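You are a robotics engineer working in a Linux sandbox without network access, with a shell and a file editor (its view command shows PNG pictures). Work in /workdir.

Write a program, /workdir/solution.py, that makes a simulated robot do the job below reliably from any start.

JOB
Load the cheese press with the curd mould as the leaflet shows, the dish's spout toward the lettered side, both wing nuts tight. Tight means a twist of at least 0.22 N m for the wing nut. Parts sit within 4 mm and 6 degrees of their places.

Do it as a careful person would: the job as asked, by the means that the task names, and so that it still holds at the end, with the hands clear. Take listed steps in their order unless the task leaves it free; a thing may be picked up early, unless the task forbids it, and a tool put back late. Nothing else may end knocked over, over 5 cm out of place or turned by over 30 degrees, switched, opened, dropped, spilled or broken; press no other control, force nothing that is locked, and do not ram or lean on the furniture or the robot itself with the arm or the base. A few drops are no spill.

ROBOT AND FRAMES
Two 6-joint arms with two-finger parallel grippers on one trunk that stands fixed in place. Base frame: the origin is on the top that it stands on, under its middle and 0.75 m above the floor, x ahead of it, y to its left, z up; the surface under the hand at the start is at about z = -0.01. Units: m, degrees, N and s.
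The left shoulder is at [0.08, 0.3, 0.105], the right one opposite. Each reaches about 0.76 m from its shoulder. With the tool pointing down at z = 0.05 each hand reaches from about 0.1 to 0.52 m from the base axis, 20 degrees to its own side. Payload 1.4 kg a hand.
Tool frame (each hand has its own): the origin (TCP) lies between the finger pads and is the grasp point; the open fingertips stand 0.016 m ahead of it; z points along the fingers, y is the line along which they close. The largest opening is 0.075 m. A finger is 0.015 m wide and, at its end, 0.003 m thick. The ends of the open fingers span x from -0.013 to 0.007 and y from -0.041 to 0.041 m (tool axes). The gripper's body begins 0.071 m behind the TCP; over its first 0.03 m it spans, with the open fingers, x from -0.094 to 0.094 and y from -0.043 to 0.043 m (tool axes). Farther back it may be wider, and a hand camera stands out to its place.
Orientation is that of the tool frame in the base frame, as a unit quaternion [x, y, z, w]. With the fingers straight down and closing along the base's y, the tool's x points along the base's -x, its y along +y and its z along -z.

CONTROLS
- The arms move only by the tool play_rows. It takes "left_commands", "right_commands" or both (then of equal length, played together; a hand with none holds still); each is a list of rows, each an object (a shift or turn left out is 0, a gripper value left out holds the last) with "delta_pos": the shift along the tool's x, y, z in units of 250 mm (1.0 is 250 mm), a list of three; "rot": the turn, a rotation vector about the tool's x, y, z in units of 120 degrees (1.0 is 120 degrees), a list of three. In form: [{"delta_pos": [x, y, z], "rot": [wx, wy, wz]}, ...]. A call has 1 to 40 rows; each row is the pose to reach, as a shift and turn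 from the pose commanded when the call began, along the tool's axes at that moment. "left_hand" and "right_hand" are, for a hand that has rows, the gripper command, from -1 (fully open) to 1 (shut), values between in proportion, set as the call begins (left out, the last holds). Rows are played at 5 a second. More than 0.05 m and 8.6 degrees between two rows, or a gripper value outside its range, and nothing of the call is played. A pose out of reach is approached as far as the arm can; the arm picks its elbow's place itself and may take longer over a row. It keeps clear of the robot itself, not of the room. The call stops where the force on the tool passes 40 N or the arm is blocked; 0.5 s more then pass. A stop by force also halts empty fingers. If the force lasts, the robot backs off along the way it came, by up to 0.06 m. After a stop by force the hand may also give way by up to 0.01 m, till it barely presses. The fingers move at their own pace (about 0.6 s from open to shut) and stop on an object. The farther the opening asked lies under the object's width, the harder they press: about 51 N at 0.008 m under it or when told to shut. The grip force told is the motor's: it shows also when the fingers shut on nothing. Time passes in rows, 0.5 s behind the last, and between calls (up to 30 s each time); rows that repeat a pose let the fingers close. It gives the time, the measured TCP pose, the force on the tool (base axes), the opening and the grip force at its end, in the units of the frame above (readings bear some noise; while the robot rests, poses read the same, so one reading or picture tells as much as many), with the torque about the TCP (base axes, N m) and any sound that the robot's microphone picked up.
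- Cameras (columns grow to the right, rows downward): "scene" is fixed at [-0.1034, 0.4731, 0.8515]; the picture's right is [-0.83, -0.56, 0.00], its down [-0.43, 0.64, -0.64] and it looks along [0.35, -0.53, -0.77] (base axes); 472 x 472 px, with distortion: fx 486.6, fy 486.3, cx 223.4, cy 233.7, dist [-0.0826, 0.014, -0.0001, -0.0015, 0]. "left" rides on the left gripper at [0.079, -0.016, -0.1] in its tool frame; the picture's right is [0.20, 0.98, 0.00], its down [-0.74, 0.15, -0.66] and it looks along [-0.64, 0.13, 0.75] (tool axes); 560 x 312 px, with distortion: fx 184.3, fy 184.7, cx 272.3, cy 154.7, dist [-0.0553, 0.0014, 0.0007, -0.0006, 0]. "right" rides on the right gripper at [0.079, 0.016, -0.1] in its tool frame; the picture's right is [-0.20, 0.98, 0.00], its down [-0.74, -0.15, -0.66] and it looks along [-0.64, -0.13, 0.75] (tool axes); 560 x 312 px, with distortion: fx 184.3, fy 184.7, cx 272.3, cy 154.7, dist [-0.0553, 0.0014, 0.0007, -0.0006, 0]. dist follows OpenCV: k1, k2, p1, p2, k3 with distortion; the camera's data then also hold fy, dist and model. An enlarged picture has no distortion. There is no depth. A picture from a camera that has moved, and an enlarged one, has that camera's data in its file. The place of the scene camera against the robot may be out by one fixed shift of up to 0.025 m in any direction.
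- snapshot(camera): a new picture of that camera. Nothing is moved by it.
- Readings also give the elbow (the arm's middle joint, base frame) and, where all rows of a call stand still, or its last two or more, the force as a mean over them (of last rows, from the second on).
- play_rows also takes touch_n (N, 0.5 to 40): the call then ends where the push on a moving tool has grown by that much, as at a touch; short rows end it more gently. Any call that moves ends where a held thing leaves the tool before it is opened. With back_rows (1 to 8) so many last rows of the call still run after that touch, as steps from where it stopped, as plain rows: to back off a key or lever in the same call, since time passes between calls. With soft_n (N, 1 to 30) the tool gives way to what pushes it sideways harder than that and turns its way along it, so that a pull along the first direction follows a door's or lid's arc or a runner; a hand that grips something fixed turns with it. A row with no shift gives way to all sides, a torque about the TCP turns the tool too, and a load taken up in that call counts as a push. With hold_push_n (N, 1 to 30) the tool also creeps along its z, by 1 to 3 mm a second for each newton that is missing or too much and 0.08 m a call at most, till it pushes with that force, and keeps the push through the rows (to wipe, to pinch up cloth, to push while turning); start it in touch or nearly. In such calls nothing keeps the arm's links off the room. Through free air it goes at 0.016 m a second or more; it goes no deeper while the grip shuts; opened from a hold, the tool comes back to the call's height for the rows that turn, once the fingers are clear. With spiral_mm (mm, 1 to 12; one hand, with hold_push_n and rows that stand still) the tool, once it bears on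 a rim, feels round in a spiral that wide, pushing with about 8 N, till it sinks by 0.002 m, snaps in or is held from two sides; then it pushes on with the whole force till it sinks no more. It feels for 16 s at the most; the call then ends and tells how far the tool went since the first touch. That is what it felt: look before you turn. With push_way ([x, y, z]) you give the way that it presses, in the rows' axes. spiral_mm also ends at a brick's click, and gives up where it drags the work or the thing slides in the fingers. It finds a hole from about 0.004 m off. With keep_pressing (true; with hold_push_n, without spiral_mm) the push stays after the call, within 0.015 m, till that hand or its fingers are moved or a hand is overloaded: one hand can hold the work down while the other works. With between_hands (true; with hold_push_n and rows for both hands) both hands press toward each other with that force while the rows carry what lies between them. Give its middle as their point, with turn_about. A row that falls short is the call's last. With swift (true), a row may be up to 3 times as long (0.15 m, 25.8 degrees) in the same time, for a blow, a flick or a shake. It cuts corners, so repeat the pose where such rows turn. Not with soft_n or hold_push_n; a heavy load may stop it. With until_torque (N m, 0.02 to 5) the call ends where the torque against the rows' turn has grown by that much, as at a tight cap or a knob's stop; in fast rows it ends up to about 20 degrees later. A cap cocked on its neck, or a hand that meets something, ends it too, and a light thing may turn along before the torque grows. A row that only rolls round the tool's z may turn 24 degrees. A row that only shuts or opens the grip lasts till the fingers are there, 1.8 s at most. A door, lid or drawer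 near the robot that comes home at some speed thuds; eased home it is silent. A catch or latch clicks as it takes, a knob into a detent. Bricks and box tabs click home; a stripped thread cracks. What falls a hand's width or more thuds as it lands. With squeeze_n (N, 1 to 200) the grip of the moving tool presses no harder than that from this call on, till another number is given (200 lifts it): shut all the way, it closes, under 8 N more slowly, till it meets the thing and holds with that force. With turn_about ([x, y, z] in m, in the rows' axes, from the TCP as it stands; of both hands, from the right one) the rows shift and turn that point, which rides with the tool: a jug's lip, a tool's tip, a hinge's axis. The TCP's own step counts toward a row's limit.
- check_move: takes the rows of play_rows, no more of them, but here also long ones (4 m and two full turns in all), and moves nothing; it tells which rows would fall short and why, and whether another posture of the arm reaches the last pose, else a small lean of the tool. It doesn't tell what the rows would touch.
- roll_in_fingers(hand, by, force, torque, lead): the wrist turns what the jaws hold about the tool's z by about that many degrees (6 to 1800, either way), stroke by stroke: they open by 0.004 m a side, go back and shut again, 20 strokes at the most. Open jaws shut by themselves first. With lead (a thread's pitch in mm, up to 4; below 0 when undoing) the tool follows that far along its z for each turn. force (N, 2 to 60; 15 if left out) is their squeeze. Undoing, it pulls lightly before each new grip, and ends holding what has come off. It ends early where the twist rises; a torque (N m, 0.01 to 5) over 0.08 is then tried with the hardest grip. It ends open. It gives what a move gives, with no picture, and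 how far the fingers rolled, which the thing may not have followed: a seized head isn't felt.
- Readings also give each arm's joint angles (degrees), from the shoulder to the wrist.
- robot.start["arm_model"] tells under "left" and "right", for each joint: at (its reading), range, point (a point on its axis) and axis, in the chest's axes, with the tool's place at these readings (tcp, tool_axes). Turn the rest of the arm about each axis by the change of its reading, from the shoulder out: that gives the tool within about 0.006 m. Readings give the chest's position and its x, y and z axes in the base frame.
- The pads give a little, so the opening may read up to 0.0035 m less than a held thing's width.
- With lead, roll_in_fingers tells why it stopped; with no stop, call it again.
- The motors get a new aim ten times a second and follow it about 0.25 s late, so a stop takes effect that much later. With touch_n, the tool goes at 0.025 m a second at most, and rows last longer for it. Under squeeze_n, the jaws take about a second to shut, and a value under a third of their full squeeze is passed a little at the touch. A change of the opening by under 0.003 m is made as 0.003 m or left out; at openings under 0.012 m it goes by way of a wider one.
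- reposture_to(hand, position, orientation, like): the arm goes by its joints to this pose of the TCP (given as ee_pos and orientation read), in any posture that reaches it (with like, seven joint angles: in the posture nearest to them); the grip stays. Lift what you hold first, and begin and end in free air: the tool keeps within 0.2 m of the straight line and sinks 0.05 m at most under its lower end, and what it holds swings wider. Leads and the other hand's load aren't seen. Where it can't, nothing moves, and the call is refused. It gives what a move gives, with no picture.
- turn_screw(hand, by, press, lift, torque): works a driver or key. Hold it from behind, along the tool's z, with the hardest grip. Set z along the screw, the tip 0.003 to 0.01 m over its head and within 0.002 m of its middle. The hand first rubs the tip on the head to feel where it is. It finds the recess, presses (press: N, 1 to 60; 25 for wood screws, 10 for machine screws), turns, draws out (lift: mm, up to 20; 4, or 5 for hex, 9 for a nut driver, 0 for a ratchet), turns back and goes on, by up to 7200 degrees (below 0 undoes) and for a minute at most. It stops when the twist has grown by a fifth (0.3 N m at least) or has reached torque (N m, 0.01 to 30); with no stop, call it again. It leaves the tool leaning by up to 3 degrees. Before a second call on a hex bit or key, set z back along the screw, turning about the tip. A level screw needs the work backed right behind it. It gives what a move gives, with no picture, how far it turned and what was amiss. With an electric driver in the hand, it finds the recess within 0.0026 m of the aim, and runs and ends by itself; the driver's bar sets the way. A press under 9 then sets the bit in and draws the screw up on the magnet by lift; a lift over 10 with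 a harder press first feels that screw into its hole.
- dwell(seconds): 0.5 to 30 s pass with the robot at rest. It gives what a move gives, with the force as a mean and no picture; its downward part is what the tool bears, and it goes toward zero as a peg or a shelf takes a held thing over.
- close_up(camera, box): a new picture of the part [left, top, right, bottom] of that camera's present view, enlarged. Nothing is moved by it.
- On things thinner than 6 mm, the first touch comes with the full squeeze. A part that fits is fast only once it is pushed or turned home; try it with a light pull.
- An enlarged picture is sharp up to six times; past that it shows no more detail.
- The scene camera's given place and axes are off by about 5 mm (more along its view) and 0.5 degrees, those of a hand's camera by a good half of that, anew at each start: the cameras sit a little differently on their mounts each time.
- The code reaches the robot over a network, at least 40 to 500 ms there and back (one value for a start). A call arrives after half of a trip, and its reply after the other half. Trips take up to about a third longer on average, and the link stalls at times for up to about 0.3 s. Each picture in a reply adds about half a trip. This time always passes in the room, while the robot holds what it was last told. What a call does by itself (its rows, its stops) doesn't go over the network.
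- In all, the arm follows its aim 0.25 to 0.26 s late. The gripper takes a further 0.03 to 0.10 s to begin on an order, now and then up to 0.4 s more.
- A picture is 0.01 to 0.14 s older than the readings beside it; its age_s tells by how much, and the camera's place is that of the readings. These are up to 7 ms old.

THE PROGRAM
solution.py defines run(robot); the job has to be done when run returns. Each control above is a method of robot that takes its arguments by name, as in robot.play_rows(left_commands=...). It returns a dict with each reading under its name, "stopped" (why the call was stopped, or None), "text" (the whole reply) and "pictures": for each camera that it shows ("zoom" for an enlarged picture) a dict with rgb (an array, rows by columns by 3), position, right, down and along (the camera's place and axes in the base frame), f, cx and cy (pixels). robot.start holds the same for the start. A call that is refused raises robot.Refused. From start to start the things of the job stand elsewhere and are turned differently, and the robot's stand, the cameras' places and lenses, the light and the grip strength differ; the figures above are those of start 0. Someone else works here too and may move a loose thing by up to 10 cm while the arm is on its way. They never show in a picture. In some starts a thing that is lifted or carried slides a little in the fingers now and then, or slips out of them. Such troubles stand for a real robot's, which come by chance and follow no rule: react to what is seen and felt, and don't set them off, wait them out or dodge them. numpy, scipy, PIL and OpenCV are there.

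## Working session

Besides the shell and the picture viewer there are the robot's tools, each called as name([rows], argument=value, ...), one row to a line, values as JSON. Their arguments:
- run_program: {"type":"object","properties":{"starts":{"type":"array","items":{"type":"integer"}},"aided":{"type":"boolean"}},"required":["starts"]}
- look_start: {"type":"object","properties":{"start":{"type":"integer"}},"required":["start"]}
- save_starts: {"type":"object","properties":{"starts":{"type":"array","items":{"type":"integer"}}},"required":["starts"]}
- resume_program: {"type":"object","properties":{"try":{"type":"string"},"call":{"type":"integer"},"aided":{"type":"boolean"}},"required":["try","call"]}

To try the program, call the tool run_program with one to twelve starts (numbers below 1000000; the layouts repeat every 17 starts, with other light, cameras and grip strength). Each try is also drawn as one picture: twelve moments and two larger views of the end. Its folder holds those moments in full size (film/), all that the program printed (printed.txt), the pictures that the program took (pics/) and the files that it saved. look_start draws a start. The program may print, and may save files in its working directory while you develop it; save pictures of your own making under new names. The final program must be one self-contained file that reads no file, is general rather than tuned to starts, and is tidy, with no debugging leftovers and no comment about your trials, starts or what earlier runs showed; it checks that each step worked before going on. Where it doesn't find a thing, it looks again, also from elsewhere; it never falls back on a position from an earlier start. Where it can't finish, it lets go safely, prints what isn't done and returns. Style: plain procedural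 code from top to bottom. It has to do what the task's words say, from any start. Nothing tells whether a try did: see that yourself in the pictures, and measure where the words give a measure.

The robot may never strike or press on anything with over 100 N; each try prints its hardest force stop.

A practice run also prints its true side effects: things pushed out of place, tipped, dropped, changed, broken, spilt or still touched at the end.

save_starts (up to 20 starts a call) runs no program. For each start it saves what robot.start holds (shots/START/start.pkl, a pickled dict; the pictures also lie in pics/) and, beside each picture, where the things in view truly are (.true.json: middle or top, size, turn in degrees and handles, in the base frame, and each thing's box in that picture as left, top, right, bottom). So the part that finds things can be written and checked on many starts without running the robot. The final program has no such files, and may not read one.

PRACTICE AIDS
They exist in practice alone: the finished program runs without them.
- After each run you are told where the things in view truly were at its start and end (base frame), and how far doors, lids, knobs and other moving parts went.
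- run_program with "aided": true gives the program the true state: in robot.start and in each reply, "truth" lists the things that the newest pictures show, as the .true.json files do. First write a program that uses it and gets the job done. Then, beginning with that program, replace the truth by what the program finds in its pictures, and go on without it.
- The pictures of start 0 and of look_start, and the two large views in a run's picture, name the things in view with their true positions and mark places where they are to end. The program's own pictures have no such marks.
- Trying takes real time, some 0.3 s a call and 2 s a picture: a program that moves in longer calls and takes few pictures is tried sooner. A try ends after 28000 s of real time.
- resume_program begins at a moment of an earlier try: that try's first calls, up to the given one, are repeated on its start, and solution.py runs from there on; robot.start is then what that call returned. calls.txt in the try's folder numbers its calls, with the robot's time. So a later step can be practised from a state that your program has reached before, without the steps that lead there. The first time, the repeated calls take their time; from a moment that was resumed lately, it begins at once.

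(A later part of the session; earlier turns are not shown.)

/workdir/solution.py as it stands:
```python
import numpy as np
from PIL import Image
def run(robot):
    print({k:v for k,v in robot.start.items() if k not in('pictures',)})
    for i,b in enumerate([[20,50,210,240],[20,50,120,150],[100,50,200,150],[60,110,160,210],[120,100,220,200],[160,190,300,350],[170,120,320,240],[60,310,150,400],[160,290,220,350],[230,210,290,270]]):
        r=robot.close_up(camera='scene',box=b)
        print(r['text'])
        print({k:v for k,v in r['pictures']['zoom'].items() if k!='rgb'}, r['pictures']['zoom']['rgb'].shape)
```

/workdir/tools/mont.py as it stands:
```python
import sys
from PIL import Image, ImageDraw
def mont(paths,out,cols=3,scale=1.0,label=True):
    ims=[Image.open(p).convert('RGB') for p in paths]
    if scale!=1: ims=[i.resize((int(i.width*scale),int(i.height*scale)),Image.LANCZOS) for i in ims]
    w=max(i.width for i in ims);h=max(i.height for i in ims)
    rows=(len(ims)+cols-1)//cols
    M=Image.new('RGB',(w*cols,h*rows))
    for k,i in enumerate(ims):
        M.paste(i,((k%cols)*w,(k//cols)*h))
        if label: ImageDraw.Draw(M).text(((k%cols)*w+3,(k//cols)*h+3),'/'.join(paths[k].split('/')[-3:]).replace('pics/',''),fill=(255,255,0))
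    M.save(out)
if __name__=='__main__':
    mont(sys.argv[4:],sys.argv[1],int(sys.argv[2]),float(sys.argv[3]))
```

```bash
cd /workdir; mkdir -p dev; cat > dev/base0.py <<'E'
import numpy as np, pickle, time
from scipy.spatial.transform import Rotation as Rot
DOWN=np.diag([-1.,1,-1])
now={}
LOG=[]
def Rz(a): return Rot.from_euler('z',a,degrees=True).as_matrix()
def Ry(a): return Rot.from_euler('y',a,degrees=True).as_matrix()
def Rx(a): return Rot.from_euler('x',a,degrees=True).as_matrix()
def pose(h): return np.array(now[h+'_ee_pos']),Rot.from_quat(now[h+'_orientation']).as_matrix()
def note(r,tag=''):
    now.update({k:v for k,v in r.items() if k!='pictures'})
    LOG.append((tag,{k:v for k,v in r.items() if k!='pictures'},{c:{k:v for k,v in p.items() if k!='rgb'} for c,p in r.get('pictures',{}).items()}))
    return r
def move(robot,h,p,R,step=0.03,astep=7,hold=1,**kw):
    p0,R0=pose(h)
    d=R0.T@(np.array(p)-p0);w=Rot.from_matrix(R0.T@R).as_rotvec(degrees=True)
    n=int(max(1,np.ceil(np.linalg.norm(d)/step),np.ceil(np.linalg.norm(w)/astep)))
    rows=[{'delta_pos':list(d*min(k,n)/n/.25),'rot':list(w*min(k,n)/n/120)} for k in range(1,n+1+hold)]
    return note(robot.play_rows(**{h+'_commands':rows},**kw),'move')
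def err(h,p,R):
    p0,R0=pose(h)
    return np.round((p0-p)*1000,1),np.round(Rot.from_matrix(R0@R.T).as_rotvec(degrees=True),2)
def save():
    pickle.dump(LOG,open('log.pkl','wb'))
E
cat > dev/e1.py <<'E'
def run(robot):
    note(robot.start)
    t=time.time()
    r=move(robot,'left',[0.15,0.6,0.15],Rz(70)@DOWN)
    print(r['text'],list(r.get('pictures',{})),time.time()-t)
    note(robot.snapshot(camera='scene'),'snap')
    for b in [[165,215,290,340],[190,170,310,230],[130,235,190,305],[65,315,145,395],[200,150,250,215]]:
        note(robot.close_up(camera='scene',box=b),'zoom')
    for p,R in [([0.3,-0.2,0.17],DOWN),([0.26,-0.1,0.25],Rz(40)@Ry(-20)@DOWN),([0.24,0.0,0.25],Ry(-20)@DOWN),([0.24,0.0,0.22],Rz(50)@Ry(-20)@DOWN)]:
        for k in range(3):
            t=time.time()
            r=move(robot,'right',p,R)
            print(err('right',p,R),now['right_joint angles'],now['right_contact_force'],r['stopped'],now['time'],time.time()-t)
        t=time.time()
        note(robot.snapshot(camera='right'),'snap')
        print(time.time()-t)
        t=time.time()
        r=note(robot.close_up(camera='right',box=[140,0,420,156]),'zoom')
        print(time.time()-t,r['text'],r['pictures']['zoom']['rgb'].shape)
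    r=note(robot.close_up(camera='right',box=[200,100,340,240]),'zoom')
    print(r['text'],r['pictures']['zoom']['rgb'].shape,r.keys())
    r=note(robot.close_up(camera='right',box=[0,0,560,312]),'zoom')
    print(r['text'],r['pictures']['zoom']['rgb'].shape,r.keys())
    print(robot.check_move(right_commands=[{'delta_pos':[0,0,-1]}])['text'])
    save()
E
cat dev/base0.py dev/e1.py > solution.py
```

```text
(no output)
```

run_program(starts=[0], aided=true)

```text
start 0: the program ran to its end; ended at 24 s after 30 calls; force stops 0; side effects: none; picture: runs/003_start0/film.png
truly, at the start (base frame, m): whey dish middle [0.312, 0.274, 0.0], turned -94.0 degrees; curd mould middle [0.341, 0.089, 0.03], turned -20.0 degrees; follower plate middle [0.294, -0.221, 0.004], turned -179.0 degrees; pressure block middle [0.182, -0.227, 0.015], turned 88.0 degrees; press bar middle [0.294, -0.397, -0.001], turned -66.0 degrees; wing nut middle [0.372, -0.166, 0.002], turned 91.0 degrees; wing nut middle [0.414, -0.288, 0.002], turned 56.0 degrees; cheese press leaflet middle [0.563, -0.078, 0.123], turned -85.0 degrees
truly, at the end (base frame, m): whey dish middle [0.312, 0.274, 0.0], turned -94.0 degrees; curd mould middle [0.341, 0.089, 0.03], turned -20.0 degrees; follower plate middle [0.294, -0.221, 0.004], turned -179.0 degrees; pressure block middle [0.182, -0.227, 0.015], turned 88.0 degrees; press bar middle [0.294, -0.397, -0.001], turned -66.0 degrees; wing nut middle [0.372, -0.166, 0.002], turned 91.0 degrees; wing nut middle [0.414, -0.288, 0.002], turned 56.0 degrees; cheese press leaflet middle [0.563, -0.078, 0.123], turned -85.0 degrees
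499984741211
(array([-0.7, -0.4, -0.5]), array([-0.11,  0.  ,  0.11])) [19.4, 6.9, 0.0, 87.1, 86.0, 90.1, 19.4] [3.2, 0.0, 1.8] None 8.4 0.7056055068969727
(array([-0.9,  0.1, -0.6]), array([-0.11,  0.  , -0.11])) [19.5, 6.9, 0.0, 87.1, 86.0, 90.1, 19.6] [3.4, 0.4, 1.9] None 9.5 0.7043545246124268
1.0436997413635254
0.5982611179351807 1.82 times; it has an f, cx and cy of its own (312, 560, 3)
(array([-6. , -1. , -6.1]), array([-1.34,  2.08, -1.17])) [45.7, 1.0, 0.0, 75.1, 86.6, 91.8, 6.7] [0.3, 0.4, -2.2] None 12.3 1.5981106758117676
(array([-1.4, -1.1, -1. ]), array([-0.89,  0.41,  0.4 ])) [45.5, 0.7, 0.0, 74.2, 86.0, 92.0, 4.7] [-0.2, -0.6, -2.6] None 13.4 0.707179069519043
(array([1. , 1.3, 1.8]), array([ 0.22, -0.53,  0.26])) [45.5, 0.3, 0.0, 74.2, 85.1, 92.0, 4.7] [1.2, 1.2, 0.4] None 14.5 0.7193324565887451
1.1690471172332764
0.6470346450805664 1.82 times; it has an f, cx and cy of its own (312, 560, 3)
(array([ 12. , -50. ,   7.3]), array([ 2.03, -2.75, 21.66])) [54.2, 6.6, 0.0, 66.2, 86.8, 100.9, 30.8] [-1.1, -3.8, -4.4] None 16.5 1.0649385452270508
(array([ 11. , -47.9,   6.9]), array([ 2.14, -2.8 , 19.67])) [54.8, 6.7, 0.0, 66.2, 87.0, 101.8, 33.2] [-2.1, -3.0, -4.9] None 17.4 0.5897688865661621
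(array([ 10.7, -44.8,   4.5]), array([ 1.98, -2.64, 18.57])) [55.2, 7.4, 0.0, 66.0, 87.1, 102.3, 34.8] [-0.7, -3.3, -4.0] None 18.3 0.5778582096099854
0.7272660732269287
0.5137593746185303 1.82 times; it has an f, cx and cy of its own (312, 560, 3)
(array([ 1. , -2.8,  8. ]), array([ 0.21, -0.59, -2.08])) [59.4, 12.4, 0.0, 66.6, 80.8, 94.3, 10.8] [0.0, -0.7, 1.5] None 20.9 1.3907475471496582
(array([-0.3, -0.2, -0.4]), array([-0.15,  0.09,  0.32])) [59.5, 12.4, 0.0, 68.5, 79.4, 93.2, 8.7] [0.0, -0.6, 1.3] None 22.0 0.9456110000610352
(array([ 0.1,  0.9, -1.6]), array([ 0.07, -0.08,  0.26])) [59.5, 12.4, 0.0, 68.8, 78.9, 93.2, 8.6] [1.8, 0.3, 1.8] None 23.1 0.7215304374694824
0.5873019695281982
0.5181069374084473 1.82 times; it has an f, cx and cy of its own (312, 560, 3)
2.19 times; it has an f, cx and cy of its own (312, 560, 3) dict_keys(['stopped', 'text', '2.19 times; it has an f, cx and cy of its own', 'truth', 'pictures'])
0.70 times; it has an f, cx and cy of its own (312, 560, 3) dict_keys(['stopped', 'text', '0.70 times; it has an f, cx and cy of its own', 'truth', 'pictures'])
right hand would fall short: row 1 (row 1: joint 4 at its end (1 is at the shoulder); short by 0.211 m and 0.0 degrees; no clear posture reaches the last pose from here)
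```

```bash
cd /workdir; head -30 runs/003_start0/printed.txt; ls runs/003_start0/ runs/003_start0/pics | tr '\n' ' '; cat runs/003_start0/calls.txt | head -12;  python3 tools/mont.py /tmp/a.png 3 1 runs/003_start0/pics/00[1-9]_*.png;  python3 tools/mont.py /tmp/b.png 2 1.3 runs/003_start0/pics/01*_*.png
```

```text
time: 3.6
left_ee_pos: [0.1488, 0.5965, 0.1501]
left_orientation: [-0.575, 0.818, 0.002, 0.003]
left_contact_force: [-2.2, -5.1, -2.3]
left_wrist_torque: [0.03, -0.04, 0.01]
left_opening: 0.0751
left_grip_force: 0.1
left_joint angles: [-73.0, 18.0, 0.0, 77.8, 83.7, 90.0, -2.7]
left_elbow: [0.0898, 0.3971, 0.3559]
right_ee_pos: [0.3983, -0.2941, 0.1241]
right_orientation: [0.001, 1.0, 0.005, -0.005]
right_contact_force: [-0.5, 0.6, 0.6]
right_wrist_torque: [-0.01, 0.0, -0.01]
right_opening: 0.0751
right_grip_force: 0.1
right_joint angles: [0.6, 25.4, 0.0, 73.7, 81.5, 89.4, 0.7]
right_elbow: [0.1932, -0.2989, 0.343]
left joints allow a turn about the tool's z of: [120.0, -120.0]
chest position: [0.0001, -0.0001, 0.1049]
chest axes: [[1.0, 0.0, 0.0], [0.0, 1.0, 0.0], [0.0, 0.0, 1.0]] [] 2.4009182453155518
(array([ 7. ,  0.8, -1.5]), array([ 0.69, -0.11,  0.34])) [18.8, 8.3, 0.0, 85.7, 85.7, 89.3, 18.5] [3.9, 0.5, 2.2] None 7.3 1.378499984741211
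(array([-0.7, -0.4, -0.5]), array([-0.11,  0.  ,  0.11])) [19.4, 6.9, 0.0, 87.1, 86.0, 90.1, 19.4] [3.2, 0.0, 1.8] None 8.4 0.7056055068969727
(array([-0.9,  0.1, -0.6]), array([-0.11,  0.  , -0.11])) [19.5, 6.9, 0.0, 87.1, 86.0, 90.1, 19.6] [3.4, 0.4, 1.9] None 9.5 0.7043545246124268
1.0436997413635254
0.5982611179351807 1.82 times; it has an f, cx and cy of its own (312, 560, 3)
(array([-6. , -1. , -6.1]), array([-1.34,  2.08, -1.17])) [45.7, 1.0, 0.0, 75.1, 86.6, 91.8, 6.7] [0.3, 0.4, -2.2] None 12.3 1.5981106758117676
(array([-1.4, -1.1, -1. ]), array([-0.89,  0.41,  0.4 ])) [45.5, 0.7, 0.0, 74.2, 86.0, 92.0, 4.7] [-0.2, -0.6, -2.6] None 13.4 0.707179069519043
(array([1. , 1.3, 1.8]), array([ 0.22, -0.53,  0.26])) [45.5, 0.3, 0.0, 74.2, 85.1, 92.0, 4.7] [1.2, 1.2, 0.4] None 14.5 0.7193324565887451
1.1690471172332764
0.6470346450805664 1.82 times; it has an f, cx and cy of its own (312, 560, 3)
runs/003_start0/: calls.txt film film.png log.pkl pics printed.txt solution.py  runs/003_start0/pics: 000_left.json 000_left.png 000_right.json 000_right.png 000_scene.json 000_scene.png 002_scene.json 002_scene.png 003_zoom.json 003_zoom.png 004_zoom.json 004_zoom.png 005_zoom.json 005_zoom.png 006_zoom.json 006_zoom.png 007_zoom.json 007_zoom.png 012_right.json 012_right.png 013_zoom.json 013_zoom.png 018_right.json 018_right.png 019_zoom.json 019_zoom.png 023_right.json 023_right.png 024_zoom.json 024_zoom.png 029_right.json 029_right.png 030_zoom.json 030_zoom.png 031_zoom.json 031_zoom.png 032_zoom.json 032_zoom.png 1 3.6 s play_rows
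2 3.8 s snapshot
3 4.1 s close_up
4 4.4 s close_up
5 4.7 s close_up
6 4.9 s close_up
7 5.2 s close_up
8 7.3 s play_rows
9 8.4 s play_rows
10 9.5 s play_rows
11 9.7 s snapshot
12 9.9 s close_up
```

View /tmp/a.png

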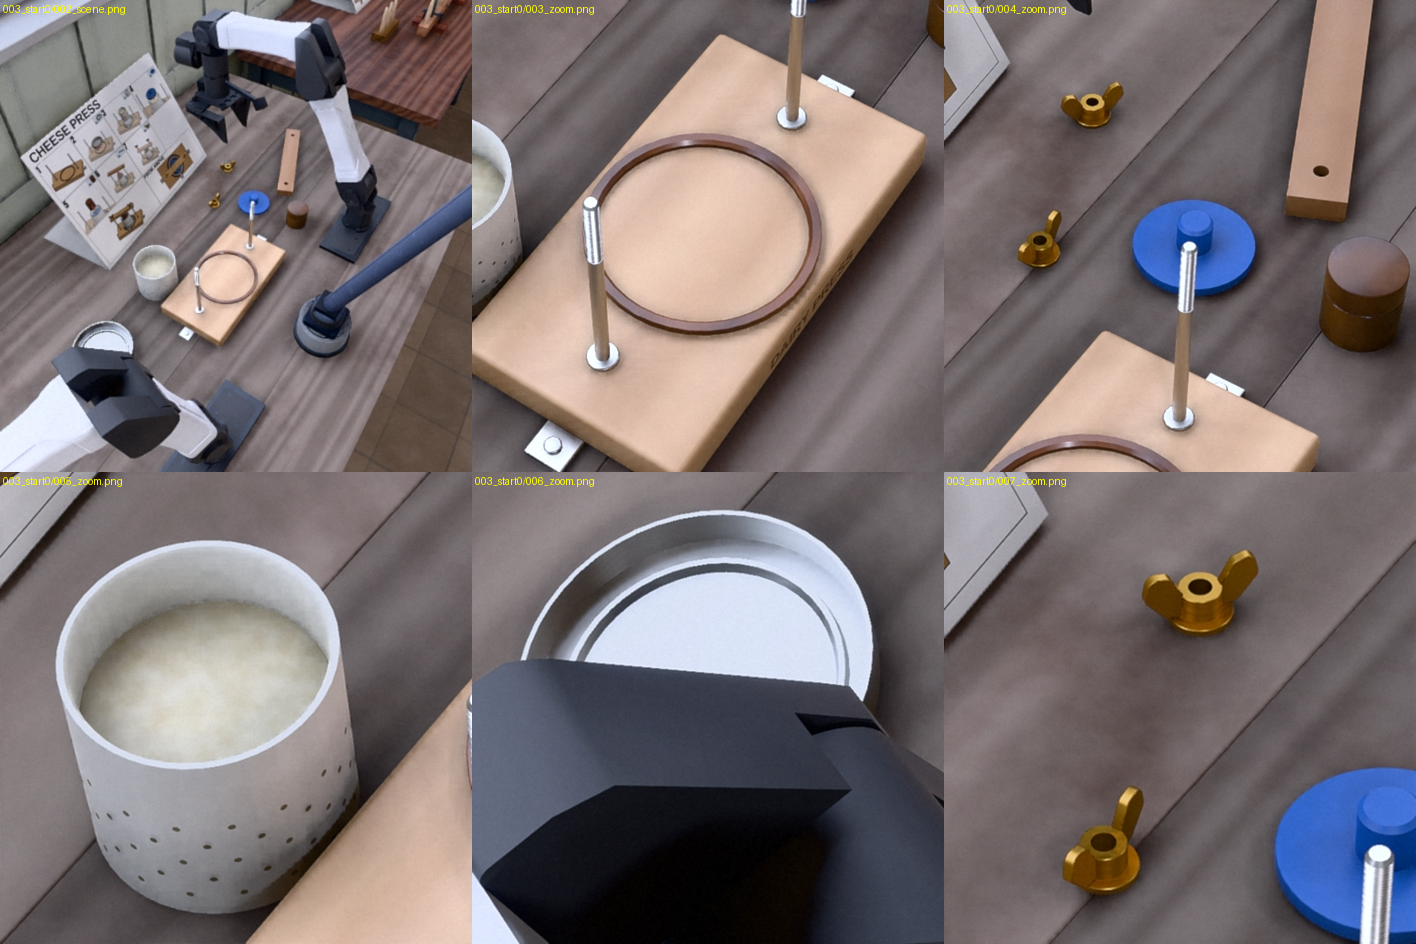

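View /tmp/b.png

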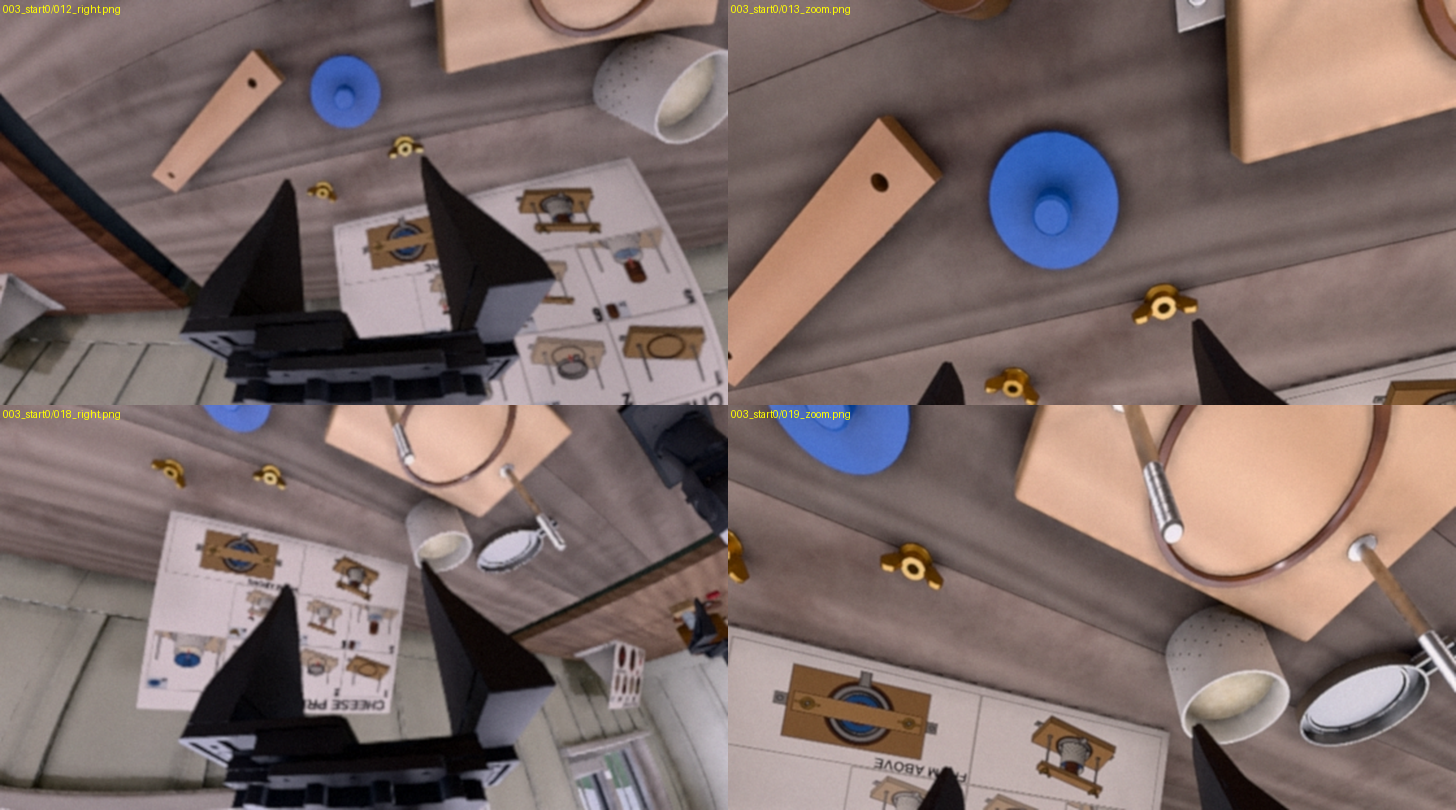

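```bash
cd /workdir; cat >> dev/base0.py <<'E'
CAM={}
def project(c,P):
    q=(np.atleast_2d(P)-c['position'])@np.array([c['right'],c['down'],c['along']]).T
    x,y=q[:,0]/q[:,2],q[:,1]/q[:,2]
    if 'dist' in c:
        k1,k2,p1,p2,k3=c['dist'];r=x*x+y*y;s=1+k1*r+k2*r*r
        x,y=x*s+2*p1*x*y+p2*(r+2*x*x),y*s+p1*(r+2*y*y)+2*p2*x*y
    return np.c_[x*c['f']+c['cx'],y*c.get('fy',c['f'])+c['cy']]
def zoom(robot,name,c,P,size):
    u,v=project(c,P)[0];d=(np.array(P)-c['position'])@c['along'];h=c['f']*size/d/2
    H,W=c['rgb'].shape[:2]
    return note(robot.close_up(camera=name,box=[int(max(0,u-h)),int(max(0,v-h)),int(min(W,u+h)),int(min(H,v+h))]),'zoom')
E
cat > dev/e2.py <<'E'
def run(robot):
    note(robot.start)
    c=robot.start['pictures']['scene']
    for t in robot.start['truth']:
        if 'leaf' not in t['name']:
            zoom(robot,'scene',c,t['centre'],max(0.13,max(t['size'])*1.2))
    for b in [[235,160,335,260],[280,215,380,315],[235,160,385,320],[240,50,330,140],[310,70,390,150]]:
        note(robot.close_up(camera='scene',box=b),'zoom')
    save()
E
cat dev/base0.py dev/e2.py > solution.py; python3 -c "
import pickle
for t,r,p in pickle.load(open('runs/003_start0/log.pkl','rb')):
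    if t=='move' and 16<r['time']<19: print(r['text'])
" | tail -25
```

```text
right hand out of reach, approached as far as the arm can: row 1 (row 1: joint 4 at its end (1 is at the shoulder); short by 0.009 m and 4.0 degrees)
right joints allow a turn about the tool's z of: [80.0, -20.0]
chest position: [0.0001, -0.0001, 0.1049]
chest axes: [[1.0, 0.0, 0.0], [0.0, 1.0, 0.0], [0.0, 0.0, 1.0]]
time: 18.3
left_ee_pos: [0.1485, 0.5956, 0.1506]
left_orientation: [-0.575, 0.818, 0.001, 0.001]
left_contact_force: [-1.2, -5.0, -2.7]
left_wrist_torque: [0.02, -0.01, -0.01]
left_opening: 0.0751
left_grip_force: 0.1
left_joint angles: [-73.0, 18.1, 0.0, 77.7, 84.0, 90.0, -2.7]
left_elbow: [0.0898, 0.3971, 0.3559]
right_ee_pos: [0.2507, -0.0448, 0.2545]
right_orientation: [-0.156, 0.968, 0.045, 0.194]
right_contact_force: [-0.7, -3.3, -4.0]
right_wrist_torque: [0.09, 0.0, 0.02]
right_opening: 0.0751
right_grip_force: 0.0
right_joint angles: [55.2, 7.4, 0.0, 66.0, 87.1, 102.3, 34.8]
right_elbow: [0.091, -0.256, 0.3669]
right hand out of reach, approached as far as the arm can: row 1 (row 1: joint 4 at its end (1 is at the shoulder); short by 0.014 m and 5.0 degrees)
right joints allow a turn about the tool's z of: [80.0, -20.0]
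chest position: [0.0001, -0.0001, 0.1049]
chest axes: [[1.0, 0.0, 0.0], [0.0, 1.0, 0.0], [0.0, 0.0, 1.0]]
```

run_program(starts=[11], aided=true)

```text
start 11: the program ran to its end; ended at 3 s after 12 calls; force stops 0; side effects: none; picture: runs/004_start11/film.png
truly, at the start (base frame, m): whey dish middle [0.296, 0.28, 0.0], turned -126.0 degrees; curd mould middle [0.151, 0.051, 0.03], turned 113.0 degrees; follower plate middle [0.13, -0.117, 0.004], turned -88.0 degrees; pressure block middle [0.332, -0.166, 0.015], turned 48.0 degrees; press bar middle [0.465, -0.113, -0.001], turned 62.0 degrees; wing nut middle [0.208, -0.378, 0.002], turned -30.0 degrees; wing nut middle [0.265, -0.231, 0.002], turned 80.0 degrees; cheese press leaflet middle [0.662, 0.064, 0.123], turned -92.0 degrees
truly, at the end (base frame, m): whey dish middle [0.296, 0.28, 0.0], turned -126.0 degrees; curd mould middle [0.151, 0.051, 0.03], turned 113.0 degrees; follower plate middle [0.13, -0.117, 0.004], turned -88.0 degrees; pressure block middle [0.332, -0.166, 0.015], turned 48.0 degrees; press bar middle [0.465, -0.113, -0.001], turned 62.0 degrees; wing nut middle [0.208, -0.378, 0.002], turned -30.0 degrees; wing nut middle [0.265, -0.231, 0.002], turned 80.0 degrees; cheese press leaflet middle [0.662, 0.064, 0.123], turned -92.0 degrees
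```

```bash
cd /workdir; python3 tools/mont.py /tmp/a.png 4 0.9 runs/004_start11/pics/*_zoom.png
```

```text
(no output)
```

View /tmp/a.png

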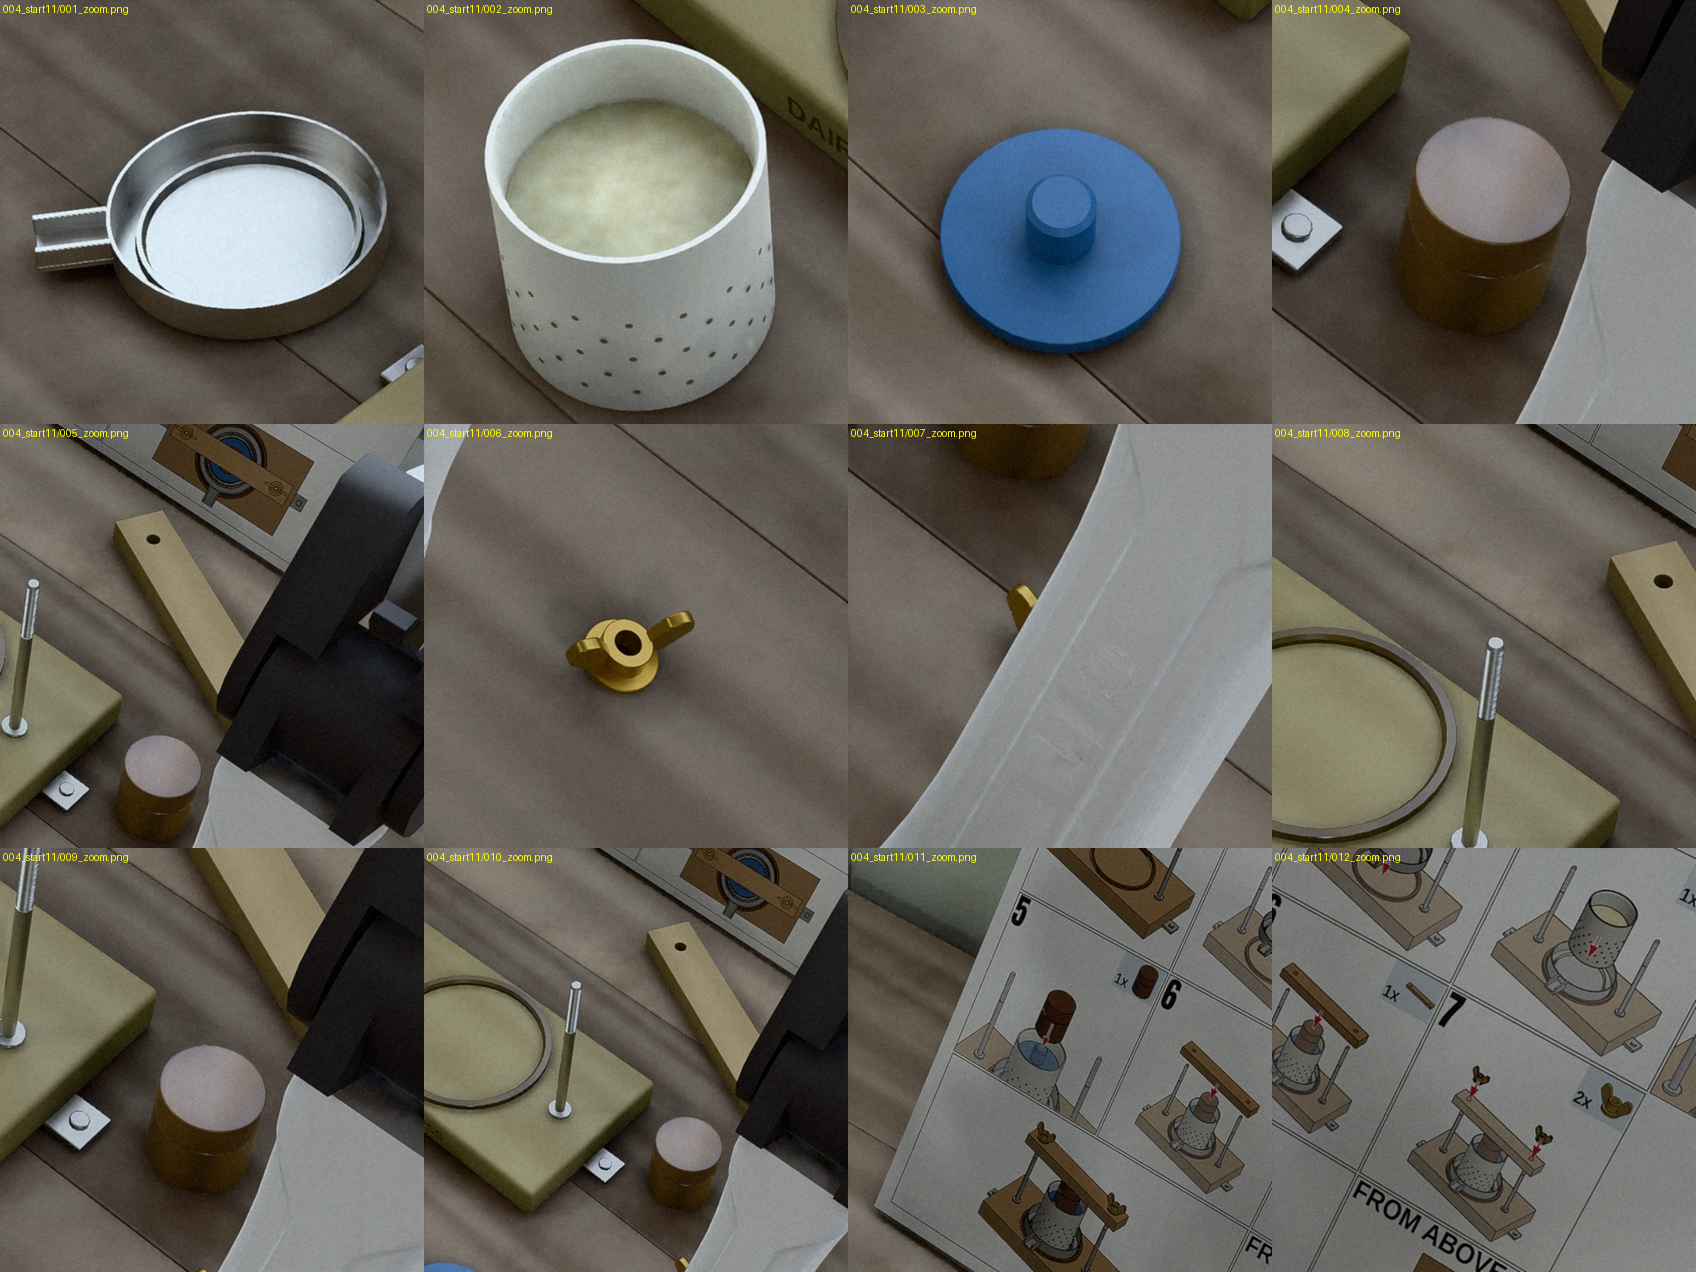

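```bash
cd /workdir; cat > tools/dim.py <<'E'
import json,numpy as np,cv2,sys
def load(p):
    c=json.load(open(p.replace('.png','.json')))
    c['img']=cv2.imread(p);c['R']=np.array([c['right'],c['down'],c['along']]).T;c['o']=np.array(c['position']);return c
def proj(c,P):
    q=(np.atleast_2d(P)-c['o'])@c['R'];return q[:,:2]/q[:,2:]*c['f']+[c['cx'],c['cy']]
def ray(c,u,v): return c['R']@np.array([(u-c['cx'])/c['f'],(v-c['cy'])/c['f'],1])
def hit(c,u,v,z):
    d=ray(c,u,v);return c['o']+d*(z-c['o'][2])/d[2]
def rect(c,ctr,yaw,z,half,res):
    n=int(2*half/res);g=(np.arange(n)-n/2)*res
    X,Y=np.meshgrid(g,-g);a=np.radians(yaw)
    P=np.stack([ctr[0]+X*np.cos(a)-Y*np.sin(a),ctr[1]+X*np.sin(a)+Y*np.cos(a),X*0+z],-1).reshape(-1,3)
    uv=proj(c,P).reshape(n,n,2).astype(np.float32)
    return cv2.remap(c['img'],uv[...,0],uv[...,1],cv2.INTER_CUBIC)
def side(c,ctr,half,res,z0):
    """picture on the upright plane through ctr that faces the camera, with a mm grid"""
    d=np.array(ctr[:2])-c['o'][:2];d/=np.linalg.norm(d);e=np.array([d[1],-d[0]])
    n=int(2*half/res);g=(np.arange(n)-n/2)*res
    X,Z=np.meshgrid(g,-g)
    P=np.stack([ctr[0]+X*e[0],ctr[1]+X*e[1],Z+z0],-1).reshape(-1,3)
    uv=proj(c,P).reshape(n,n,2).astype(np.float32)
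    return cv2.remap(c['img'],uv[...,0],uv[...,1],cv2.INTER_CUBIC)
def overlay(c,curves,s=2,gain=1.4):
    im=cv2.resize(np.clip(c['img']*gain,0,255).astype(np.uint8),None,fx=s,fy=s,interpolation=cv2.INTER_CUBIC)
    for P in curves:
        for p in (proj(c,P)+.5)*s-.5:
            cv2.circle(im,(int(round(p[0])),int(round(p[1]))),1,(0,0,255),-1)
    return im
def circ(ctr,r,z,n=48):
    a=np.arange(n)*2*np.pi/n;return np.c_[ctr[0]+r*np.cos(a),ctr[1]+r*np.sin(a),a*0+z]
def fitcirc(c,ctr,r,z,pol,rng=5,free='xyr',arc=None,it=6):
    from scipy.optimize import least_squares
    g=cv2.GaussianBlur(cv2.cvtColor(c['img'],cv2.COLOR_BGR2LAB).astype(np.float32),(0,0),.8)
    x=np.array([ctr[0],ctr[1],r,z]);idx=['xyrz'.index(k) for k in free]
    a=np.arange(120)*2*np.pi/120
    if arc:
        a0=np.arctan2(*(c['o'][:2]-ctr[:2])[::-1]);a=a0+np.radians(np.linspace(arc[0],arc[1],80))
    def pts(x,dr=0):return proj(c,np.c_[x[0]+(x[2]+dr)*np.cos(a),x[1]+(x[2]+dr)*np.sin(a),a*0+x[3]])
    for k in range(it):
        p=pts(x);t=np.gradient(p,axis=0);n=np.c_[t[:,1],-t[:,0]];n/=np.linalg.norm(n,axis=1)[:,None];n*=np.sign(((pts(x,1e-3)-p)*n).sum(1))[:,None]
        rr=rng if k<it-2 else min(rng,2.5)
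        s=np.arange(-rr,rr+.01,.25);U=(p[:,None]+n[:,None]*s[None,:,None]).astype(np.float32)
        v=cv2.remap(g,U[...,0],U[...,1],cv2.INTER_CUBIC);d=np.gradient(v,axis=1)
        m=np.linalg.norm(d,axis=2) if pol==0 else pol*d[...,0]
        q=p+n*s[m.argmax(1)][:,None]
        def f(y):
            xx=x.copy();xx[idx]=y;return ((pts(xx)-q)*n).sum(1)
        S=least_squares(f,x[idx],loss='cauchy',f_scale=.5,x_scale=1e-3);x[idx]=S.x
    return x,np.median(np.abs(S.fun))
E
cat > /tmp/g.py <<'E'
import sys;sys.path.insert(0,'tools')
from dim import *
np.set_printoptions(precision=4,suppress=True)
D='runs/004_start11/pics/'
ims=[]
c=load(D+'001_zoom.png');p=hit(c,246/.9,209/.9,0.01);print(p)
x,e=fitcirc(c,p,0.0575,0.01,-1,8);print('dish outer',x,e);p=x[:2]
cs=[circ(p,x[2],.01)]
for nm,r,z,pol,fr,arc in [('inner',.0565,.01,1,'r',None),('foot',.058,-.01,0,'z',(-60,60)),('ridge in',.045,-.004,1,'rz',(70,290)),('ridge out',.047,-.004,-1,'rz',(70,290)),('floor',.045,-.008,-1,'rz',(90,270))]:
    x,e=fitcirc(c,p,r,z,pol,4,fr,arc);print(nm,x,e);cs.append(circ(p,x[2],x[3]))
ims.append(overlay(c,cs,1.5));ims.append(cv2.resize(rect(c,p,-126,0.01,0.1,0.0002),(708,708)))
c=load(D+'002_zoom.png');p=hit(c,(626-424)/.9,149/.9,0.07);print(p)
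x,e=fitcirc(c,p,0.043,0.07,-1,8);print('mould outer',x,e);p=x[:2]
cs=[circ(p,x[2],.07)]
for nm,r,z,pol,fr,arc in [('inner',.04,.07,1,'r',None),('foot',.042,-.01,0,'rz',(-75,75)),('curd',.04,.045,0,'z',(120,240))]:
    x,e=fitcirc(c,p,r,z,pol,8,fr,arc);print(nm,x,e);cs.append(circ(p,x[2],x[3]))
ims.append(overlay(c,cs,1.5,1))
c=load(D+'003_zoom.png');p=hit(c,(1061-848)/.9,236/.9,-0.004);print(p)
x,e=fitcirc(c,p,0.038,-0.004,0,8,'xyr',(60,300));print('foll outer',x,e);p=x[:2]
cs=[circ(p,x[2],-.004)]
for nm,r,z,pol,fr,arc in [('foot',.038,-.01,0,'z',(-60,60)),('knobtop',.009,.018,-1,'rz',None),('knobfoot',.011,-.004,0,'r',(-60,60))]:
    x,e=fitcirc(c,p,r,z,pol,5,fr,arc);print(nm,x,e);cs.append(circ(p,x[2],x[3]))
ims.append(overlay(c,cs,1.5))
c=load(D+'004_zoom.png');p=hit(c,(1493-1272)/.9,180/.9,0.04);print(p)
x,e=fitcirc(c,p,0.024,0.04,-1,8);print('block',x,e);p=x[:2]
ims.append(overlay(c,[circ(p,x[2],.04),circ(p,.024,-.01),circ(p,.024,.012)],1.5))
c=load(D+'006_zoom.png');p=hit(c,(627-424)/.9,(642-424)/.9,0.002);print(p)
x,e=fitcirc(c,p,0.004,0.002,1,4);print('nut hole',x,e);p=x[:2]
cs=[]
for nm,r,z,pol,fr,arc in [('hub',.008,.002,-1,'r',None),('flange',.012,-.008,-1,'rz',(-90,90))]:
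    x,e=fitcirc(c,p,r,z,pol,5,fr,arc);print(nm,x,e);cs.append(circ(p,x[2],x[3],24))
ims.append(cv2.resize(overlay(c,cs,4)[600:1250,600:1250],(708,708)))
cv2.imwrite('/tmp/a.png',np.vstack([np.hstack(ims[:3]),np.hstack(ims[3:6])]))
E
python3 /tmp/g.py
```

```text
[0.3022 0.266  0.01  ]
dish outer [0.3032 0.2668 0.0577 0.01  ] 0.2778056082978473
inner [0.3032 0.2668 0.056  0.01  ] 0.4831277101877389
foot [ 0.3032  0.2668  0.058  -0.0073] 0.2599115079165098
ridge in [ 0.3032  0.2668  0.0445 -0.003 ] 0.28023995689323855
ridge out [ 0.3032  0.2668  0.0467 -0.0031] 0.2891134584759977
floor [ 0.3032  0.2668  0.0433 -0.0071] 0.41325181446805415
[0.1467 0.0484 0.07  ]
mould outer [0.1468 0.0488 0.0417 0.07  ] 0.25798454623843814
inner [0.1468 0.0488 0.0395 0.07  ] 0.25728089480835015
foot [ 0.1468  0.0488  0.0413 -0.0093] 0.43344866113767183
curd [0.1468 0.0488 0.04   0.0415] 0.7452633144754433
[ 0.127  -0.1189 -0.004 ]
foll outer [ 0.1274 -0.1182  0.0375 -0.004 ] 0.20739655239907895
foot [ 0.1274 -0.1182  0.038  -0.0091] 0.2735327756640217
knobtop [ 0.1274 -0.1182  0.009   0.0161] 0.3439389533916819
knobfoot [ 0.1274 -0.1182  0.011  -0.004 ] 0.3110587558562036
[ 0.3275 -0.167   0.04  ]
block [ 0.3277 -0.1669  0.0232  0.04  ] 0.47240843473226946
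[ 0.2052 -0.3771  0.002 ]
nut hole [ 0.2051 -0.3775  0.0042  0.002 ] 0.22332334796385844
hub [ 0.2051 -0.3775  0.0077  0.002 ] 0.26207034507310667
flange [ 0.2051 -0.3775  0.0117 -0.0088] 0.44913289851925775
```

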